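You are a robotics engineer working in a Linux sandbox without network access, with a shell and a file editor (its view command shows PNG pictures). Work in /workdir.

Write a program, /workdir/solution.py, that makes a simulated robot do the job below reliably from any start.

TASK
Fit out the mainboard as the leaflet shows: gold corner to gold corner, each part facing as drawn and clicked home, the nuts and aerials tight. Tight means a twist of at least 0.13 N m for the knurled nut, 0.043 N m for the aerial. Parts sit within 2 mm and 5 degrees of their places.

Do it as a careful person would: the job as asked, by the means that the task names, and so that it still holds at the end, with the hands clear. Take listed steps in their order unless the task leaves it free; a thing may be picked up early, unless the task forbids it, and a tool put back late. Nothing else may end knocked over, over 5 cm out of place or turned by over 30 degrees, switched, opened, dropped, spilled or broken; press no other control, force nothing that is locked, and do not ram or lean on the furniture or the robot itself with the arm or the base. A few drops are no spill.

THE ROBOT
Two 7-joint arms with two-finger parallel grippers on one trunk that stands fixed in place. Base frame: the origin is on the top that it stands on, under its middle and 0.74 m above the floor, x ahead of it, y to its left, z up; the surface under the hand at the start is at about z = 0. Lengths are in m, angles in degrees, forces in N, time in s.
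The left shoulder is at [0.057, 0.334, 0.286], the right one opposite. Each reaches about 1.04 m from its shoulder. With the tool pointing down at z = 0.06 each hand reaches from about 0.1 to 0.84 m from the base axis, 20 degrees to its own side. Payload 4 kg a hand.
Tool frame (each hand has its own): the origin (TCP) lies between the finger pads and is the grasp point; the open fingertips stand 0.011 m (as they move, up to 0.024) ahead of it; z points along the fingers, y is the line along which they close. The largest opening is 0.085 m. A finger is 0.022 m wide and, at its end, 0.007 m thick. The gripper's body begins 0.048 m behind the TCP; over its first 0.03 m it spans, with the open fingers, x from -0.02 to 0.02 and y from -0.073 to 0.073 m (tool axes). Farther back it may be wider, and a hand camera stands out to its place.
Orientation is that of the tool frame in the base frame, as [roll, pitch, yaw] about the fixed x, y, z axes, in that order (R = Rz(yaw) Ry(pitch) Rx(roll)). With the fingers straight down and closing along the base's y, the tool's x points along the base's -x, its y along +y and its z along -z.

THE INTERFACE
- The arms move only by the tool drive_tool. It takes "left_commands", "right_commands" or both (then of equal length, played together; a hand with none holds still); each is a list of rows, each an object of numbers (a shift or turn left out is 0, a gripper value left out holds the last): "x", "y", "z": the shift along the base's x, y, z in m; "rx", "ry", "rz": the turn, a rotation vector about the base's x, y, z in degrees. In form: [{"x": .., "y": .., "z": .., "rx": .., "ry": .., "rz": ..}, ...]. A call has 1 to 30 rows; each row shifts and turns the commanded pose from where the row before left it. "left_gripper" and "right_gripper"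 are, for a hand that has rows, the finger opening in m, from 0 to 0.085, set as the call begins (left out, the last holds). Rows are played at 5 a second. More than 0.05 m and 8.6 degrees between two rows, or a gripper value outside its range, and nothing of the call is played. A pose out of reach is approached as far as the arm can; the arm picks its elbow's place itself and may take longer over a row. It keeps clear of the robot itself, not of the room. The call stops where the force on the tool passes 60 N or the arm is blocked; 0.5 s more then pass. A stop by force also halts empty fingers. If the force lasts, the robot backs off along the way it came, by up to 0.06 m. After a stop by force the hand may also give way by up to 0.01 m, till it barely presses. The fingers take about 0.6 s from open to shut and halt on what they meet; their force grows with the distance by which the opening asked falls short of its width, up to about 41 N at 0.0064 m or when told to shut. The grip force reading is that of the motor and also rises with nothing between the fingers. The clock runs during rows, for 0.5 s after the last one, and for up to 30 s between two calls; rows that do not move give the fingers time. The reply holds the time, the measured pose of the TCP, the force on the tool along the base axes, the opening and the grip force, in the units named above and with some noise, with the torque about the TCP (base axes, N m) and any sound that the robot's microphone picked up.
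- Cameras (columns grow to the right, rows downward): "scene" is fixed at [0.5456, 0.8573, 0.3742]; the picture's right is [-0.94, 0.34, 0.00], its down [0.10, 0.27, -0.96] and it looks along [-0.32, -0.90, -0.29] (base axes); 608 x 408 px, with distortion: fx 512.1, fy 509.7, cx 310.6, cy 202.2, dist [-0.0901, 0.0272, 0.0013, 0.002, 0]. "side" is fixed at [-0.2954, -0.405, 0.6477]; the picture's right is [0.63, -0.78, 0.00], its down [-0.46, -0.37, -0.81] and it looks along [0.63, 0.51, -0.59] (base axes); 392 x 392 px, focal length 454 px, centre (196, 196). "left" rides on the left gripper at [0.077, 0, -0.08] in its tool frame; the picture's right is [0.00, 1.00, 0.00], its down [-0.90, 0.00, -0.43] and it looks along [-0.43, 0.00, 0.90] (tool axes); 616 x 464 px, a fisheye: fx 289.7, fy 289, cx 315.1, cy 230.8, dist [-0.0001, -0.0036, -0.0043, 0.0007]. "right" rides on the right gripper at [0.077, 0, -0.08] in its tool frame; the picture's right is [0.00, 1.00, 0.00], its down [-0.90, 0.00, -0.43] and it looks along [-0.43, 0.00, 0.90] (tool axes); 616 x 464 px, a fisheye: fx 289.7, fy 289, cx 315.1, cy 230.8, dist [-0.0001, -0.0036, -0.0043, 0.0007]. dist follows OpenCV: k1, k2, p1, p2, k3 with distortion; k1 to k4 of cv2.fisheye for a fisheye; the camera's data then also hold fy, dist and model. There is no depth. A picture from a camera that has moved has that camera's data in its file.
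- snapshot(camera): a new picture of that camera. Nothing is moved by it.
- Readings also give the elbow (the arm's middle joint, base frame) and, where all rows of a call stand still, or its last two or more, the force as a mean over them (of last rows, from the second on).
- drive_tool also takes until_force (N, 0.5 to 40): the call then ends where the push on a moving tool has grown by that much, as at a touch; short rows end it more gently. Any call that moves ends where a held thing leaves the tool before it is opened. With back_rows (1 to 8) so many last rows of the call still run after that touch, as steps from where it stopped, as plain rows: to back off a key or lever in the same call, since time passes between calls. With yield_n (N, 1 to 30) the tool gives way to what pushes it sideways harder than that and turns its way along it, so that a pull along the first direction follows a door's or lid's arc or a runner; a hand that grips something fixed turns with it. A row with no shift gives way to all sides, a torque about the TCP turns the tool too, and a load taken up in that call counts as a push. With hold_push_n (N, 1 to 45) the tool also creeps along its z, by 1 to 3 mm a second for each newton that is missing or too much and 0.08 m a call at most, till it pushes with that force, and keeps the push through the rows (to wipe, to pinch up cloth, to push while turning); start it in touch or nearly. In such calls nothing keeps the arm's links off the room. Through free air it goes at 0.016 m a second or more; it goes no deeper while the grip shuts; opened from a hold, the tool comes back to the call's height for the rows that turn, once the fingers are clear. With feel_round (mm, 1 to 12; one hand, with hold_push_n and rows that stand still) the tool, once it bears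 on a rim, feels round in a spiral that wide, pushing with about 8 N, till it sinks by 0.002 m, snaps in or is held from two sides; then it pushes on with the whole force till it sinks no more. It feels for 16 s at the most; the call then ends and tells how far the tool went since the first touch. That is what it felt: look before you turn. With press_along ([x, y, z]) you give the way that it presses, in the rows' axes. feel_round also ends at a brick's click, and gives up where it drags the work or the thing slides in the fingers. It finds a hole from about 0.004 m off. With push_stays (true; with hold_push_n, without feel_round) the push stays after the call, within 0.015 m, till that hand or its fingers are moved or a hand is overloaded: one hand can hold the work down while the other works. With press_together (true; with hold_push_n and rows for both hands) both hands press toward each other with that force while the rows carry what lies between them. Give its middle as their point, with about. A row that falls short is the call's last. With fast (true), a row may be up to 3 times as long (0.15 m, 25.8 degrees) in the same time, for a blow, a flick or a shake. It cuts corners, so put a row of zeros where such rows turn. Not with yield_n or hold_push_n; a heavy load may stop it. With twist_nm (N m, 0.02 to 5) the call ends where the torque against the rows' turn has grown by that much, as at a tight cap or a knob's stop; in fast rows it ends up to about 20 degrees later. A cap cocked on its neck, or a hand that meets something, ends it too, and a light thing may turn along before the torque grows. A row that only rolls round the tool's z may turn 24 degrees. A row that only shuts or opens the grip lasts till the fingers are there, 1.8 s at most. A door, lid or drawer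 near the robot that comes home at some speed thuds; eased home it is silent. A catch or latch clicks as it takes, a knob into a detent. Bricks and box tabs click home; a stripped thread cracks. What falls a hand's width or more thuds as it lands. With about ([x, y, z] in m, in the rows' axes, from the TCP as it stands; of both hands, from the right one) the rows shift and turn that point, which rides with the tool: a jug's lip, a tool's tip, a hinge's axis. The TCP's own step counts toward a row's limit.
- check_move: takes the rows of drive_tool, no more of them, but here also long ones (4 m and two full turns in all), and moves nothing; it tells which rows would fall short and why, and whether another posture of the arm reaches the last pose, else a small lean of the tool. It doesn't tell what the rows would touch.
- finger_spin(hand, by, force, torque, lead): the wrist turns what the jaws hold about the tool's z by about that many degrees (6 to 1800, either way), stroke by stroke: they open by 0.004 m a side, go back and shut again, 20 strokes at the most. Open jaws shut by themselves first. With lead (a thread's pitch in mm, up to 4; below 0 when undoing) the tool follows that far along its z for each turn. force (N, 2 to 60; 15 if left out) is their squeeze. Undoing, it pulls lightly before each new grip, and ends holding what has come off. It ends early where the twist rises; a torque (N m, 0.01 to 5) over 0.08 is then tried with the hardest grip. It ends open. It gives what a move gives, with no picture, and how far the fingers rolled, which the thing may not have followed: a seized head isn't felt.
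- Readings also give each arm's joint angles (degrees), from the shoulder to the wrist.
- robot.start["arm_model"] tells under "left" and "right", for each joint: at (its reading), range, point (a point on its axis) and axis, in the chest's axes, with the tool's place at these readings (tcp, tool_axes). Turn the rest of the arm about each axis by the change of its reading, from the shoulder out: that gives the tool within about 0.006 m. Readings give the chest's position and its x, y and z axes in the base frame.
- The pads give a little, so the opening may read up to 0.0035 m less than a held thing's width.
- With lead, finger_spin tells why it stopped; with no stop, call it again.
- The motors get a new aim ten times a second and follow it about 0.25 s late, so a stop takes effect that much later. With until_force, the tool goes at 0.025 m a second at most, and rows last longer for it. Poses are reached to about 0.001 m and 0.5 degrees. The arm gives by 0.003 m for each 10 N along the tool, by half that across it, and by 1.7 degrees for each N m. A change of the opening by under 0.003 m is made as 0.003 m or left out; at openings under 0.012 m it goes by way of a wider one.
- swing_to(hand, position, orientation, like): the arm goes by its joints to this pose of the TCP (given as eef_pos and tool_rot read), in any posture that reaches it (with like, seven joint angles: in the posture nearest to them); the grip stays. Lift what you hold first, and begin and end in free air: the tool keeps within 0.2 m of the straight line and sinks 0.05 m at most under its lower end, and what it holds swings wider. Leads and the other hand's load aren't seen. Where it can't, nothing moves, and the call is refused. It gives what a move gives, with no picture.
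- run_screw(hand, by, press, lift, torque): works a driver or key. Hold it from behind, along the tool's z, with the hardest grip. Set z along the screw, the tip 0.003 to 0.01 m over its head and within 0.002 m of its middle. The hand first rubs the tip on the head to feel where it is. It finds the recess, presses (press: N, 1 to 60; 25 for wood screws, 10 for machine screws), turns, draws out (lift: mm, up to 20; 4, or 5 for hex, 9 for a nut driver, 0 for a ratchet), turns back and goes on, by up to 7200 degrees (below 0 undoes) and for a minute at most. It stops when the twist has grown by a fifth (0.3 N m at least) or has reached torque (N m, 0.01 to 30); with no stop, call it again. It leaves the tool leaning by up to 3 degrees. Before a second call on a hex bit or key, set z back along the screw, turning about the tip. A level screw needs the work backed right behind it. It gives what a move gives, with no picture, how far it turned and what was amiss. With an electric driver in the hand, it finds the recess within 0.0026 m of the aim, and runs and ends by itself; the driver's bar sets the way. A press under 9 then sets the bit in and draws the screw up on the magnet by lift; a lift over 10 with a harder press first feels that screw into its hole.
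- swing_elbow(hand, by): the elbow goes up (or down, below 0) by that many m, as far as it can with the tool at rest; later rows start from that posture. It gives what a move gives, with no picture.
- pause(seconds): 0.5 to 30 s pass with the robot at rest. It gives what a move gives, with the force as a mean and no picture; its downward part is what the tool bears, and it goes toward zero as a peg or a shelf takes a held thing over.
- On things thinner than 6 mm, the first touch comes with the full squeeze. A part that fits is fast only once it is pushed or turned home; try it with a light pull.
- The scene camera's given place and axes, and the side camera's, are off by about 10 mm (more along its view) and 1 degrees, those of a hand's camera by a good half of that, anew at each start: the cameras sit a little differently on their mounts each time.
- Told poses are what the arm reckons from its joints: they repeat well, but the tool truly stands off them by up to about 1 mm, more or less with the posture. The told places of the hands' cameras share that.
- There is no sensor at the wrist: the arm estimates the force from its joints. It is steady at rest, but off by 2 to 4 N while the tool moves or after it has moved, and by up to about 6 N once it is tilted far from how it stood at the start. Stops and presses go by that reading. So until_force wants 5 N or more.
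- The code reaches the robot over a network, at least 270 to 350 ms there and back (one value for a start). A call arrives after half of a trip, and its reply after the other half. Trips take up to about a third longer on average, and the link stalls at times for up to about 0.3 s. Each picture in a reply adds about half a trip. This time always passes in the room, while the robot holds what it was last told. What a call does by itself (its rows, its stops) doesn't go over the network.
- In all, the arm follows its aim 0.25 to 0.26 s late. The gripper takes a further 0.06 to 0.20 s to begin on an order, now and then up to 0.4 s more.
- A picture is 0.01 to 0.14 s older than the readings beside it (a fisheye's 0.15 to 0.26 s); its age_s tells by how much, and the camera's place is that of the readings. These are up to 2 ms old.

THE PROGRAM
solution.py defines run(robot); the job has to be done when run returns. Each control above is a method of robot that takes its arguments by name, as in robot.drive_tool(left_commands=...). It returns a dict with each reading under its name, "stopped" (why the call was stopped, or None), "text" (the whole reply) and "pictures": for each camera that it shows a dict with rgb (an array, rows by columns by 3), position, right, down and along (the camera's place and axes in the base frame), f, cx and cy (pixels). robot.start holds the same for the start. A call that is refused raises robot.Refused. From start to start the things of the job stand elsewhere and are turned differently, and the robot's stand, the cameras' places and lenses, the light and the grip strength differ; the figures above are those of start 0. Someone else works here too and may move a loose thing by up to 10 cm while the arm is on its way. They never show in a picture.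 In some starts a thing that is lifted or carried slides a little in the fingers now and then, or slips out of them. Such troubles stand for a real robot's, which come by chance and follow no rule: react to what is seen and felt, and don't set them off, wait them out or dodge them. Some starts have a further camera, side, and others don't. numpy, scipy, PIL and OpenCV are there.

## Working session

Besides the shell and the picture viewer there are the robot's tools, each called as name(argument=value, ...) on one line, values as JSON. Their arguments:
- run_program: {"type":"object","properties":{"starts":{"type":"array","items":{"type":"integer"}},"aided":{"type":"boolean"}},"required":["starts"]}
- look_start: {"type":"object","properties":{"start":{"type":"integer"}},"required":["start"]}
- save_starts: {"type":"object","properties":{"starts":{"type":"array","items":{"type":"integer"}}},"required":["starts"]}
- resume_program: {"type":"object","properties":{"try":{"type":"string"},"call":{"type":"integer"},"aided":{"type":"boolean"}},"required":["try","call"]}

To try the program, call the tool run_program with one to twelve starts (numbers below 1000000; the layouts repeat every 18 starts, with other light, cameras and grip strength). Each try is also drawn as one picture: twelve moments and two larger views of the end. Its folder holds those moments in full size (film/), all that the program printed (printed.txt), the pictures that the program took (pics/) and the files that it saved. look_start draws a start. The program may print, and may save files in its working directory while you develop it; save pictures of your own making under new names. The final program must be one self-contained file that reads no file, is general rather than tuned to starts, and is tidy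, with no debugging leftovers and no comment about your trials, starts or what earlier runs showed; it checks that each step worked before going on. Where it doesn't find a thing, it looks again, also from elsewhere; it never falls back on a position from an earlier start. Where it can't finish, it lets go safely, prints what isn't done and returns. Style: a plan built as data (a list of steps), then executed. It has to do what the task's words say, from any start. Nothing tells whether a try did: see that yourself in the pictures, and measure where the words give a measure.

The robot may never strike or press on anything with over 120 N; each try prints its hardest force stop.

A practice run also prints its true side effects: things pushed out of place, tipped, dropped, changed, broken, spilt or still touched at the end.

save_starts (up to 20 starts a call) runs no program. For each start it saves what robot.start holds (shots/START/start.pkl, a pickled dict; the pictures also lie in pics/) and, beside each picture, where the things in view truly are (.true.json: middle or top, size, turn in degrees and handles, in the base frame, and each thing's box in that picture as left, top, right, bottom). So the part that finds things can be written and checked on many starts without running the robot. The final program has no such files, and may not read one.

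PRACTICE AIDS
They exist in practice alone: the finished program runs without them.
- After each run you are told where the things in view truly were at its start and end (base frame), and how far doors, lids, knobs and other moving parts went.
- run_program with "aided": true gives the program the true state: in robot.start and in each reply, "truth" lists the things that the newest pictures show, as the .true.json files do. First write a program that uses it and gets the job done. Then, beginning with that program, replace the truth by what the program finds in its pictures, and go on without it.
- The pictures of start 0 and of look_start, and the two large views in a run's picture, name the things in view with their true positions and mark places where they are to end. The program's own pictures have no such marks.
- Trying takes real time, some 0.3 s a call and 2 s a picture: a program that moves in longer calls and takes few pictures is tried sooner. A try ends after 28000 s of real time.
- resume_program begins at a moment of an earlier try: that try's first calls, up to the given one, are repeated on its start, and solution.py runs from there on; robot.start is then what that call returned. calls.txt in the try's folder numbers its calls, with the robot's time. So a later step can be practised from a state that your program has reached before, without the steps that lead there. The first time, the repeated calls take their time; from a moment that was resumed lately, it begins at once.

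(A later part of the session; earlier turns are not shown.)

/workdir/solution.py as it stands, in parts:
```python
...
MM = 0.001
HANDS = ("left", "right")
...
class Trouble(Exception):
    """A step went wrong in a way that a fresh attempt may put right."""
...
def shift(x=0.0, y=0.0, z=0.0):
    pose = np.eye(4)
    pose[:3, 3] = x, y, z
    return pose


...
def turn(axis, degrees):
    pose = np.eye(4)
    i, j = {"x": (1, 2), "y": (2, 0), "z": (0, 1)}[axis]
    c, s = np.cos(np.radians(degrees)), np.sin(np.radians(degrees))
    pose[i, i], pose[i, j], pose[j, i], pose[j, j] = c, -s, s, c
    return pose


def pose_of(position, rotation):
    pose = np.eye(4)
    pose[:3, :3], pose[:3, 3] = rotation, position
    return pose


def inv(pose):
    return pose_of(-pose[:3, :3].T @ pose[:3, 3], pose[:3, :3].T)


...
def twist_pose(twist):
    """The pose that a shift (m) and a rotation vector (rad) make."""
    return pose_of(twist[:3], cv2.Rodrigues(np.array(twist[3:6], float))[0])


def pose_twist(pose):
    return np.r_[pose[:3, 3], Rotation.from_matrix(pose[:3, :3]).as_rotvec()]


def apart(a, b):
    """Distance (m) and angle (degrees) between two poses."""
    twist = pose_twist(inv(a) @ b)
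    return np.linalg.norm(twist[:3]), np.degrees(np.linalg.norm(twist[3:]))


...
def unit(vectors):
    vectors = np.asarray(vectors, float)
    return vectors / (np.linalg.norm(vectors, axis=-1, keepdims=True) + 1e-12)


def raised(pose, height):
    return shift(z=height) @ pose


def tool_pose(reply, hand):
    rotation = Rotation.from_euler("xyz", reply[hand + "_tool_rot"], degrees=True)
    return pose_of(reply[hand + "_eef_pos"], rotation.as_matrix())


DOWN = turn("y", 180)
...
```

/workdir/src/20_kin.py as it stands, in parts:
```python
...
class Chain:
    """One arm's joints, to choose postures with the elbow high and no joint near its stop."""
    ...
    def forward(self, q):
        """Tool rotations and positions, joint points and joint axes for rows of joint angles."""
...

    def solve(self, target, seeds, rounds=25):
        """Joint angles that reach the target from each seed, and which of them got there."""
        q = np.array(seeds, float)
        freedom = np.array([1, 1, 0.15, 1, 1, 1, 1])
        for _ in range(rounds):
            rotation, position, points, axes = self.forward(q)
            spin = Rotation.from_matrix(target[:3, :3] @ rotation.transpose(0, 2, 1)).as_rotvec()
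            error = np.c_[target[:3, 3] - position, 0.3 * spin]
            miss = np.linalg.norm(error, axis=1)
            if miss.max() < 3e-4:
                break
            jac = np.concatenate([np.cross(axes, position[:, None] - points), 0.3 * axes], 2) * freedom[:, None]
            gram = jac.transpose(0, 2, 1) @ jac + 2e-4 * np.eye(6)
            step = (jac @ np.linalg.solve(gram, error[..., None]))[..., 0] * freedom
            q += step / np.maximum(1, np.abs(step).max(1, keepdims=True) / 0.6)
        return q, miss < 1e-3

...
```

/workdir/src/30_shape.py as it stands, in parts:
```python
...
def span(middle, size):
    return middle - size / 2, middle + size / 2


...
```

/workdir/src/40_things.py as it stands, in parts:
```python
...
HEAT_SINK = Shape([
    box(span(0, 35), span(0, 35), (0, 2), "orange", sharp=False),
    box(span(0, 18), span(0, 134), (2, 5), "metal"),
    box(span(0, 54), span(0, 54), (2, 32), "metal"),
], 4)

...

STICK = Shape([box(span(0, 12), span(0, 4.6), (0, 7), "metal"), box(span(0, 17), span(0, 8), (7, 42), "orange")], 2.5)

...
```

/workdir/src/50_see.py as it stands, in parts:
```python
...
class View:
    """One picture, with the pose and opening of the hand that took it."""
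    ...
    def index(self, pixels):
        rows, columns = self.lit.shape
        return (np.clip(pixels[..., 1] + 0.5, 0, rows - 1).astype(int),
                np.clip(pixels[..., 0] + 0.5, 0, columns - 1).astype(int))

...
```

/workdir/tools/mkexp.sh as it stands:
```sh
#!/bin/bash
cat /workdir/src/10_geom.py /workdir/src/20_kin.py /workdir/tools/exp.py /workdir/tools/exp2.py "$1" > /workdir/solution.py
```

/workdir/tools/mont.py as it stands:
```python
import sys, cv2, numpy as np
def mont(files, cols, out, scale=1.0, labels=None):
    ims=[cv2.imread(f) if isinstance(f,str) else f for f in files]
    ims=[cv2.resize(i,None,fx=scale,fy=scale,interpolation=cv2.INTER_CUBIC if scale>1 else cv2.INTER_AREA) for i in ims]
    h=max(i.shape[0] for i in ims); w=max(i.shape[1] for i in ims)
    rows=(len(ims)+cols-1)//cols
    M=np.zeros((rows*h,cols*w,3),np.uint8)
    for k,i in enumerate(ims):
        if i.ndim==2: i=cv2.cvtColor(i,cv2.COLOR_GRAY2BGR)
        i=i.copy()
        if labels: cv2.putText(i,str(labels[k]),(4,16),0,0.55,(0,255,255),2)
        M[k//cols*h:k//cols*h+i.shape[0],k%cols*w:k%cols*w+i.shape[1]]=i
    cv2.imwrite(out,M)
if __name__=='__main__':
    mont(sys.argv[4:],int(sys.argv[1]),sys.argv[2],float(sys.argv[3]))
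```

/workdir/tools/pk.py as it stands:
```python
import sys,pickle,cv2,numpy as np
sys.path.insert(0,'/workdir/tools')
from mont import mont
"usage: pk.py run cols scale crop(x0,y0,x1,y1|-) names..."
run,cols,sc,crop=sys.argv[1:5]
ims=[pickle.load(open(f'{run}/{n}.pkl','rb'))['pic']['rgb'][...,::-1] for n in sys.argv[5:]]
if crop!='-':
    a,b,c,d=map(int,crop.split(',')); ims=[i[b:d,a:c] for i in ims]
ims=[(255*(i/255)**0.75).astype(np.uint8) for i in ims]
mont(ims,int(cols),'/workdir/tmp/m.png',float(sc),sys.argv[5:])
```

View /workdir/tmp/m.png

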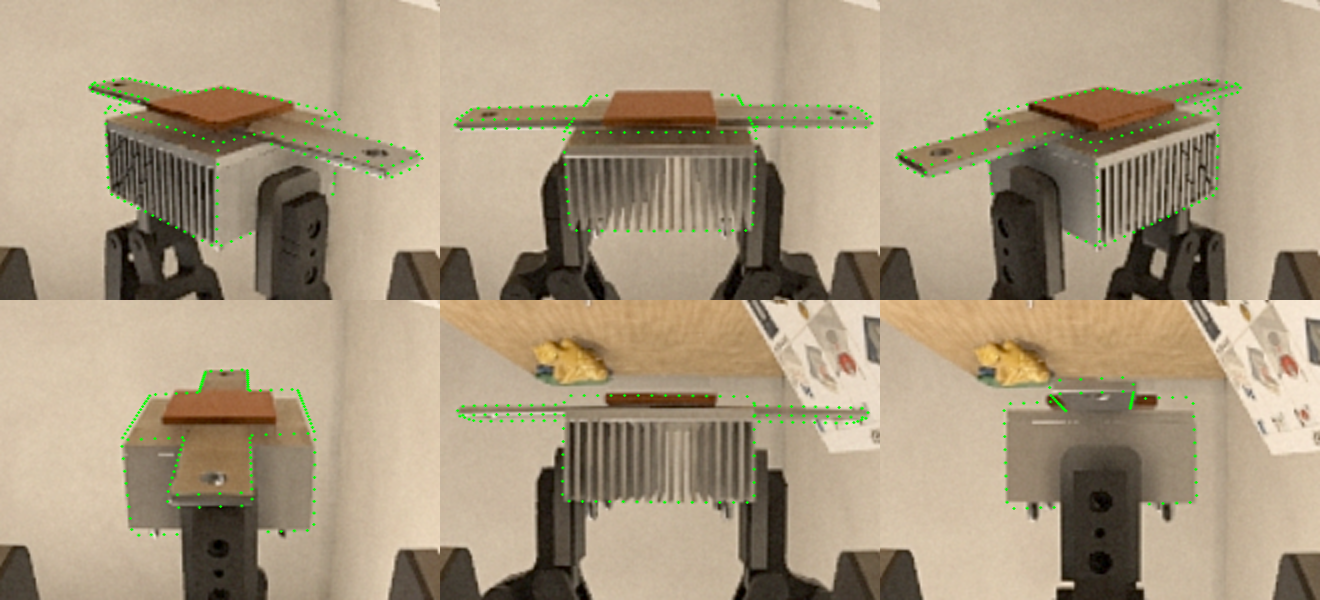

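```bash
cd /workdir; python3 - <<'E'
s=open('src/40_things.py').read()
s=s.replace('''    box(span(0, 35), span(0, 35), (0, 2), "orange", sharp=False),
    box(span(0, 18), span(0, 134), (2, 5), "metal"),
    box(span(0, 54), span(0, 54), (2, 32), "metal"),
''','''    box(span(0, 35), span(0, 35), (0, 3), "orange"),
    box(span(0, 18), span(0, 134), (3, 5), "metal"),
    box(span(0, 54), span(0, 54), (5, 32), "metal"),
    *[box(span(x, 3), span(y, 3), (32, 38), "metal", sharp=False) for x in (-20, 20) for y in (-20, 20)],
''')
s=s.replace('box(span(0, 12), span(0, 4.6), (0, 7), "metal")','box(span(0, 9), span(0, 4), (0, 7), "metal")')
open('src/40_things.py','w').write(s)

s=open('src/20_kin.py').read()
i=s.index('    def solve(')
s=s[:i]+'''    def solve(self, targets, seeds, rounds=25):
        """Joint angles that reach the target (or each its own target) from the seeds, and which got there."""
        q = np.array(seeds, float)
        freedom = np.array([1, 1, 0.15, 1, 1, 1, 1])
        for _ in range(rounds):
            rotation, position, points, axes = self.forward(q)
            spin = Rotation.from_matrix(targets[..., :3, :3] @ rotation.transpose(0, 2, 1)).as_rotvec()
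            error = np.c_[targets[..., :3, 3] - position, 0.3 * spin]
            miss = np.linalg.norm(error, axis=1)
            if miss.max() < 3e-4:
                break
            jac = np.concatenate([np.cross(axes, position[:, None] - points), 0.3 * axes], 2) * freedom[:, None]
            gram = jac.transpose(0, 2, 1) @ jac + 2e-4 * np.eye(6)
            step = (jac @ np.linalg.solve(gram, error[..., None]))[..., 0] * freedom
            q += step / np.maximum(1, np.abs(step).max(1, keepdims=True) / 0.6)
        return q, miss < 1e-3

    def strain(self, q):
        """How awkward postures are; infinite where they are not to be used."""
        margin = np.degrees(np.minimum(q - self.limits[:, 0], self.limits[:, 1] - q))
        elbow = self.forward(q)[2][:, 3]
        cost = (np.clip(1 - margin / [22, 22, 22, 22, 22, 22, 70], 0, None) ** 2).sum(1) * 3
        cost += np.clip(0.58 - elbow[:, 2], 0, None) * 4 + np.clip(0.22 - self.side * elbow[:, 1], 0, None) * 8
        cost += np.clip(1 - np.abs(np.degrees(q[:, 5])) / 20, 0, None) + 0.5 * (q[:, 5] < 0)
        cost += np.clip(1 - np.degrees(q[:, 3]) / 35, 0, None) * 3
        return np.where((margin.min(1) > 3) & (elbow[:, 2] > 0.27), cost, np.inf)

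    def postures(self, poses):
        """For each tool pose the easiest posture and its strain."""
        poses = np.array(poses).reshape(-1, 4, 4)
        reach = poses[:, :3, 3] - 0.25 * poses[:, :3, 2] - self.points[1]
        swivels = np.radians([40, 15, -15, -40])
        seeds = np.array([[-0.7 * swivel, 0.6, swivel, 1.7, -0.5 * swivel, 1.0, spin]
                          for swivel in swivels for spin in (-1.5, 1.5)])
        seeds = seeds + np.outer(np.arctan2(reach[:, 1], reach[:, 0]) * self.axes[0][2], np.eye(7)[0])[:, None]
        q, reached = self.solve(np.repeat(poses, seeds.shape[1], 0), seeds.reshape(-1, 7), 15)
        q = (q + np.pi) % (2 * np.pi) - np.pi
        strains = np.where(reached, self.strain(q), np.inf).reshape(len(poses), -1)
        return q.reshape(len(poses), -1, 7)[np.arange(len(poses)), strains.argmin(1)], strains.min(1)

    def follow(self, q, poses):
        """The posture after passing through the poses."""
        for pose in poses:
            q = self.solve(pose, [q], 4)[0][0]
        return q
'''
open('src/20_kin.py','w').write(s)
E
cat > src/60_rig.py <<'E'


# ---------------------------------------------------------------- moving the arms

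SAFE_HEIGHT = 0.19
STILL = {"x": 0.0}
PARKED = {"left": shift(0.30, 0.56, 0.36) @ turn("z", 220) @ DOWN, "right": shift(0.30, -0.56, 0.36) @ turn("z", 140) @ DOWN}


def line(start, end, winding=0, step=0.045, angle=8.0):
    """Poses that lead from start to end; winding adds whole turns (degrees) about the upright."""
    quaternion = Rotation.from_matrix(end[:3, :3] @ start[:3, :3].T).as_quat()
    spin = (np.degrees(2 * np.arctan2(quaternion[2], quaternion[3])) + 180) % 360 - 180 + winding
    lean = pose_twist(inv(start) @ turn("z", -spin) @ end) * [0, 0, 0, 1, 1, 1]
    way = end[:3, 3] - start[:3, 3]
    count = int(np.ceil(max(np.linalg.norm(way) / step, (abs(spin) + np.degrees(np.linalg.norm(lean))) / angle, 0.01)))
    return [pose_of(start[:3, 3] + part * way, (turn("z", part * spin) @ start @ twist_pose(part * lean))[:3, :3])
            for part in np.arange(1, count + 1) / count]


def rows_through(poses):
    steps = [np.r_[b[:3, 3] - a[:3, 3], np.degrees(pose_twist(b @ inv(a))[3:])] for a, b in zip(poses, poses[1:])]
    return [dict(zip(("x", "y", "z", "rx", "ry", "rz"), step.tolist())) for step in steps]


def at_least(pose, height):
    return raised(pose, max(0.0, height - pose[2, 3]))


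def over_the_top(start, end, height, winding, **pace):
    up, over = at_least(start, height), at_least(end, height)
    return line(start, up, **pace) + line(up, over, winding, **pace) + line(over, end, **pace)


class Rig:
    """The robot: its latest readings, its moves and the cameras on its hands."""

    def __init__(self, robot):
        self.robot = robot
        self.reading = robot.start
        self.chains = {hand: Chain(robot.start, hand) for hand in HANDS}
        self.eyes = {hand: Eye(robot.start["pictures"][hand]) for hand in HANDS}

    def pose(self, hand):
        return tool_pose(self.reading, hand)

    def width(self, hand):
        return self.reading[hand + "_gripper_width"]

    def joints(self, hand):
        return np.radians(self.reading[hand + "_joint angles"])

    def call(self, control, **arguments):
        try:
            self.reading = getattr(self.robot, control)(**arguments)
        except self.robot.Refused as refusal:
            raise Trouble(f"{control} was refused: {refusal}") from refusal
        return self.reading

    def drive(self, hand, rows, **options):
        for first in range(0, len(rows), 30):
            if self.call("drive_tool", **{hand + "_commands": rows[first:first + 30]}, **options)["stopped"]:
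                break
        return self.reading

    def grip(self, hand, opening):
        return self.drive(hand, [STILL], **{hand + "_gripper": float(np.clip(opening, 0, 0.085))})

    def move(self, hand, target, step=0.03, **options):
        start = self.pose(hand)
        return self.drive(hand, rows_through([start, *line(start, target, step=step)]) + [STILL], **options)

    def settle(self, hand, target):
        """Take out what the joints' friction leaves of a move."""
        for _ in range(4):
            distance, angle = apart(self.pose(hand), target)
            if distance < 0.4 * MM and angle < 0.4:
                break
            self.move(hand, target)

    def route(self, hand, start, joints, end, height):
        """Which way round to turn on the way to a pose, and the posture that this ends in."""
        chain, options = self.chains[hand], []
        for winding in (0, 360, -360):
            poses = over_the_top(start, end, height, winding, step=0.2, angle=35)
            if len(poses) < 18:
                posture = chain.follow(joints, poses)
                options.append((min(chain.strain(posture[None])[0], 50) + 0.02 * len(poses), winding, posture))
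        return min(options, key=lambda option: option[0])[1:]

    def can_visit(self, hand, stations, height=SAFE_HEIGHT):
        """Whether the arm can go to these poses one after the other without meeting the robot or a stop."""
        poses, joints = [self.pose(hand)], self.joints(hand)
        for station in stations:
            winding, joints = self.route(hand, poses[-1], joints, station, height)
            poses += over_the_top(poses[-1], station, height, winding, step=0.6, angle=80)
        try:
            return "fall short" not in self.robot.check_move(**{hand + "_commands": rows_through(poses)})["text"]
        except self.robot.Refused:
            return False

    def swing(self, hand, target):
        angles = Rotation.from_matrix(target[:3, :3]).as_euler("xyz", degrees=True)
        self.call("swing_to", hand=hand, position=target[:3, 3].tolist(), orientation=angles.tolist(),
                  like=np.degrees(self.chains[hand].postures(target)[0][0]).tolist())

    def travel(self, hand, target, height=SAFE_HEIGHT):
        """Up, across and down to a pose in free air."""
        start = self.pose(hand)
        winding, _ = self.route(hand, start, self.joints(hand), target, height)
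        if self.drive(hand, rows_through([start, *over_the_top(start, target, height, winding)]))["stopped"]:
            raise Trouble(f"the {hand} arm was stopped on its way: {self.reading['stopped']}")
        distance, angle = apart(self.pose(hand), target)
        if distance > 5 * MM or angle > 3:
            raise Trouble(f"the {hand} arm fell short by {distance / MM:.0f} mm and {angle:.0f} degrees")

    def park(self, hand):
        if apart(self.pose(hand), PARKED[hand])[0] > 0.01:
            self.travel(hand, PARKED[hand], 0.30)

    def look(self, hand):
        self.call("pause", seconds=0.5)
        picture = self.robot.snapshot(camera=hand)["pictures"][hand]
        return View(self.eyes[hand], picture, self.pose(hand)[:3, 3], self.width(hand))
E
cat > tools/dev.py <<'E'


# ================= development harness
import pickle as _pk, time as _time
np.set_printoptions(precision=2, suppress=True, linewidth=190)
_LOG = open('log.txt', 'a')
_N = [0]
def log(*a):
    print(*a, file=_LOG, flush=True)
_look = Rig.look
def _dev_look(self, hand):
    self.call("pause", seconds=0.5)
    reply = self.robot.snapshot(camera=hand); picture = reply["pictures"][hand]
    view = View(self.eyes[hand], picture, self.pose(hand)[:3, 3], self.width(hand))
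    view.number = _N[0]; _N[0] += 1
    _pk.dump(dict(pic=picture, hand=hand, truth=reply.get('truth'), mount=self.eyes[hand].mount, rd={k: v for k, v in self.reading.items() if k not in ('pictures', 'truth')}), open(f'v{view.number:03d}.pkl', 'wb'))
    log(f'  look {view.number} {hand}')
    return view
Rig.look = _dev_look
_call = Rig.call
def _dev_call(self, control, **a):
    r = _call(self, control, **a)
    hand = a.get('hand') or next((h for h in HANDS if h + '_commands' in a), None)
    if hand:
        t = [l[:170] for l in r["text"].split("\n") if not l.startswith(("left_", "right_", "chest", "clock", "truth")) and "joints allow" not in l]
        opts = {k: v for k, v in a.items() if 'commands' not in k and k not in ('hand', 'position', 'orientation', 'like')}
        log(f"    {r['clock']:.0f} {control[:5]} {hand[0]} n{len(a.get(hand + '_commands', ()))} {opts or ''} p{(np.array(r[hand + '_eef_pos']) * 1000).round(1)} q{np.round(r[hand + '_joint angles']).astype(int)} Fz{r[hand + '_contact_force'][2]} w{r[hand + '_gripper_width'] * 1000:.1f}", '|'.join(t).replace("the force on the tool changed by as much as was asked; the commanded pose now lies on the row's line, as far along as the tool got", "UF"))
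    return r
Rig.call = _dev_call
E
cat > tmp/e7.py <<'E'
def run(robot):
    rig=Rig(robot)
    tr=[t for t in robot.start['truth'] if 'stand' in t['name']][0]; c=np.array([*tr['centre'][:2],0.02])
    for hand in HANDS:
        rig.park(hand)
    for hand in HANDS:
        sg=1 if hand=='left' else -1
        S=[shift(0.43,0.36*sg,0.25)@turn('z',180)@DOWN, shift(0.26,0.25*sg,0.25)@turn('z',180-25*sg)@DOWN, shift(0.45,0.08*sg,0.25)@turn('z',180-60*sg)@DOWN]
        head=np.degrees(np.arctan2(c[1]-0.334*sg,c[0]-0.057))+180
        for yaw,pitch,roll in ((-75,0,0),(0,22,0),(0,-18,0),(30,0,22),(75,0,0)):
            R=turn('z',head+yaw)@DOWN@turn('y',pitch)@turn('x',roll*sg)
            cam=R@NOMINAL_MOUNT
            aim=cam[:3,:3]@unit([0,-0.2,1])
            S.append(pose_of(c-0.27*aim-cam[:3,3],R[:3,:3]))
        for k,T in enumerate(S):
            t=_time.process_time(); ok=rig.can_visit(hand,[T]); q,st=rig.chains[hand].postures(T)
            log(hand,k,ok,T[:3,3],np.degrees(q[0]).round(),st,round(_time.process_time()-t,2))
            if not ok: print('no',hand,k); continue
            try: rig.travel(hand,T)
            except Trouble as e: print(hand,k,e)
            rig.look(hand)
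        rig.park(hand)
E
cat > tools/mk.sh <<'E'
#!/bin/bash
cd /workdir; cat src/*.py tools/dev.py "$@" > solution.py; python3 -c "import ast;ast.parse(open('solution.py').read())" && wc -l solution.py
E
chmod +x tools/mk.sh; tools/mk.sh tmp/e7.py
```

```text
753 solution.py
```

run_program(starts=[18], aided=true)

```text
start 18: the program ran to its end; ended at 103 s after 65 calls; force stops 0; side effects: none; picture: runs/017_start18/film.png
truly, at the start (base frame, m): mainboard test stand middle [0.195, 0.044, 0.021], turned -91.0 degrees; processor middle [0.468, 0.019, 0.021], turned -90.0 degrees; heat sink middle [0.372, -0.003, 0.019], turned 158.0 degrees; memory module middle [0.293, 0.274, 0.023], turned -90.0 degrees; memory module middle [0.293, 0.316, 0.023], turned -90.0 degrees; graphics card middle [0.462, 0.123, 0.04], turned -90.0 degrees; power module middle [0.383, 0.178, 0.005], turned 85.0 degrees; solid-state drive middle [0.273, 0.36, 0.056], turned -90.0 degrees; boot stick middle [0.359, 0.358, 0.027], turned -90.0 degrees; small fan middle [0.459, -0.171, 0.008], turned 109.0 degrees; knurled nut middle [0.04, -0.084, 0.01], turned 131.0 degrees; aerial middle [0.443, 0.32, 0.041], turned -90.0 degrees; knurled nut middle [0.221, -0.162, 0.01], turned 42.0 degrees; aerial middle [0.418, 0.364, 0.041], turned -90.0 degrees; mainboard leaflet middle [0.614, 0.097, 0.133], turned -91.0 degrees; torn diaphragm middle [0.328, -0.258, 0.007], turned -90.0 degrees
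truly, at the end (base frame, m): mainboard test stand middle [0.195, 0.044, 0.021], turned -91.0 degrees; processor middle [0.468, 0.019, 0.021], turned -90.0 degrees; heat sink middle [0.372, -0.003, 0.019], turned 158.0 degrees; memory module middle [0.293, 0.274, 0.023], turned -90.0 degrees; memory module middle [0.293, 0.316, 0.023], turned -90.0 degrees; graphics card middle [0.462, 0.123, 0.04], turned -90.0 degrees; power module middle [0.383, 0.178, 0.005], turned 85.0 degrees; solid-state drive middle [0.273, 0.36, 0.056], turned -90.0 degrees; boot stick middle [0.359, 0.358, 0.027], turned -90.0 degrees; small fan middle [0.459, -0.171, 0.008], turned 109.0 degrees; knurled nut middle [0.04, -0.084, 0.01], turned 131.0 degrees; aerial middle [0.443, 0.32, 0.041], turned -90.0 degrees; knurled nut middle [0.221, -0.162, 0.01], turned 42.0 degrees; aerial middle [0.418, 0.364, 0.041], turned -90.0 degrees; air valve middle [0.298, 0.535, 0.018], turned -90.0 degrees; small pump middle [0.363, 0.535, 0.018], turned -90.0 degrees
no left 4
```

```bash
cd /workdir; grep -v look runs/017_start18/log.txt | cut -c1-200 | head -60; python3 tools/pk.py runs/017_start18 3 0.7 - v000 v001 v002 v007 v008 v009 v003 v005 v012
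```

```text
    7 drive l n30  p[300.8 561.  358.8] q[-45   3  -1  94   0  83   4] Fz0.8 w85.1 
    14 drive r n30  p[ 299.1 -561.4  359.1] q[-18   2  28  95  -1  83   6] Fz1.6 w85.1 
left 0 True [0.43 0.36 0.25] [ 26.  13.  38. 105.  -9.  65.  15.] [0.] 0.04
    17 drive l n8  p[429.4 359.7 249.7] q[-23  14 -23 103   6  64  -2] Fz1.2 w85.1 
left 1 True [0.26 0.25 0.25] [-27. -11. -39. 125.  -8.  64.  16.] [0.02] 0.04
    21 drive l n7  p[259.6 250.4 248.9] q[-16 -10 -31 125  -6  63  13] Fz1.2 w85.1 
left 2 True [0.45 0.08 0.25] [42. 24. 13. 87. -6. 69. 33.] [0.] 0.03
    26 drive l n8  p[450.5  79.  250. ] q[  6  30 -43  86  21  73   9] Fz1.5 w85.1 
left 3 True [0.2  0.05 0.2 ] [ 98.  10.  41. 120.  -8.  53.  87.] [0.] 0.04
    32 drive l n12  p[203.2  51.9 202. ] q[  8  23 -71 117  25  58  48] Fz1.5 w85.1 
left 4 False [0.16 0.11 0.18] [109. -18.  32. 150.  32.  27. -38.] [inf] 0.05
left 5 True [0.21 0.   0.2 ] [ 39.  33. -40.  94.  17.  78. -19.] [0.22] 0.04
    38 drive l n14  p[213.8   2.  196.6] q[ 40  33 -39  94  17  78 -19] Fz1.1 w85.1 
left 6 True [ 0.15 -0.01  0.19] [ 78.  26. -13. 101.  19.  73. -64.] [0.56] 0.05
    43 drive l n9  p[147.4  -5.9 189.5] q[ 67  28 -28 101  25  75 -71] Fz1.4 w85.1 
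left 7 True [0.18 0.04 0.2 ] [100.   9.  39. 120.  -7.  53. -68.] [0.] 0.04
    49 drive l n11  p[184.4  42.4 201.9] q[ 48  10 -22 118   5  53 -82] Fz0.0 w85.1 
    55 drive l n16  p[299.4 560.3 360.1] q[ 7  3 55 95 -2 84  8] Fz1.4 w85.1 
right 0 True [ 0.43 -0.36  0.25] [ 26.  13.  38. 105.  -9.  65.  15.] [0.] 0.04
    58 drive r n8  p[ 430.1 -359.9  250.1] q[  2  12   8 104  -2  64   7] Fz-0.1 w85.1 
right 1 True [ 0.26 -0.25  0.25] [-27. -11. -39. 125.  -8.  64.  16.] [0.02] 0.04
    62 drive r n7  p[ 260.1 -249.8  249.8] q[ 15  -9  -6 126  -1  63   6] Fz1.9 w85.1 
right 2 True [ 0.45 -0.08  0.25] [42. 24. 13. 87. -6. 69. 33.] [0.] 0.03
    67 drive r n8  p[450.3 -80.2 250. ] q[ 25  24 -11  87   5  70  23] Fz0.3 w85.1 
right 3 True [0.18 0.04 0.2 ] [ 43.  23. -39. 104.  17.  59. -94.] [0.] 0.03
    72 drive r n11  p[184.3  45.5 202.7] q[ 84  19  16 105  -6  57 -70] Fz0.7 w85.1 
right 4 True [ 0.17 -0.03  0.18] [ 30.   0. -39. 138.  -0.  20.   1.] [1.42] 0.04
    79 drive r n15  p[168.  -31.  184.4] q[ 80  -1  10 140   0  20   0] Fz2.3 w85.1 
right 5 True [0.21 0.09 0.2 ] [ 49.  43. -40.  76.  22.  87. -19.] [0.8] 0.05
    84 drive r n8  p[210.7  87.7 196.3] q[79 37 15 78 -7 84  7] Fz1.0 w85.1 
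right 6 True [0.13 0.02 0.19] [129.  17.  39. 120.  16.  45.  -3.] [0.] 0.04
    89 drive r n10  p[129.4  21.7 189.4] q[108  15  13 119  25  48 -13] Fz0.8 w85.1 
right 7 True [0.2  0.04 0.2 ] [ 38.  24. -41. 104.  18.  59.  58.] [0.] 0.04
    94 drive r n11  p[203.9  37.8 202.9] q[ 65  18  -4 105   1  56  75] Fz0.4 w85.1 
    103 drive r n28  p[ 299.5 -560.3  359.7] q[ 8  2 55 95 -2 83  7] Fz0.7 w85.1 
```

View /workdir/tmp/m.png

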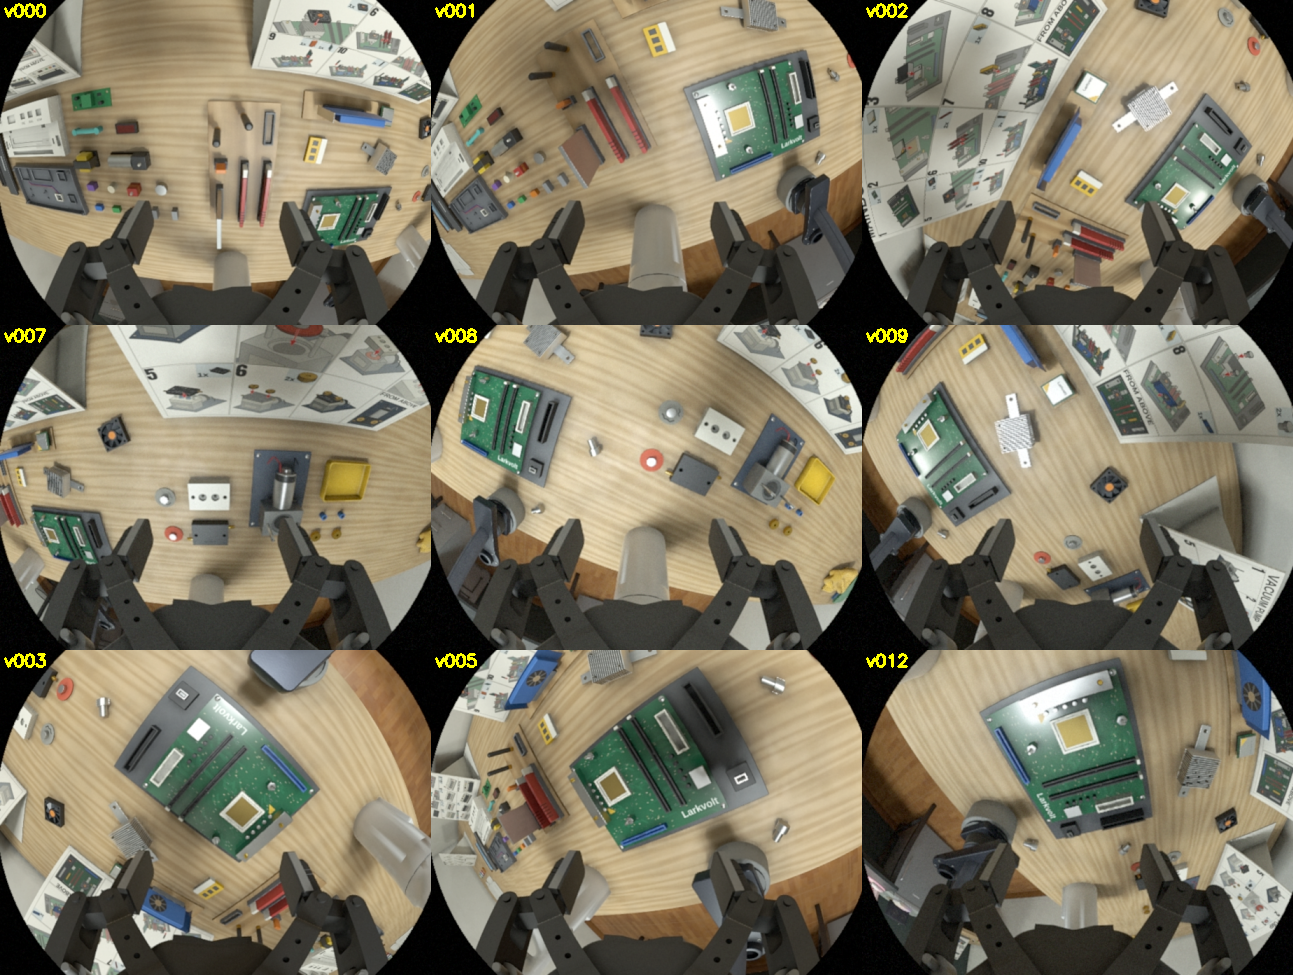

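```bash
cd /workdir; sed -i 's/((-75,0,0),(0,22,0),(0,-18,0),(30,0,22),(75,0,0))/((-80,0,0),(-25,-20,0),(25,0,20),(80,0,0))/' tmp/e7.py; tools/mk.sh tmp/e7.py
```

```text
753 solution.py
```

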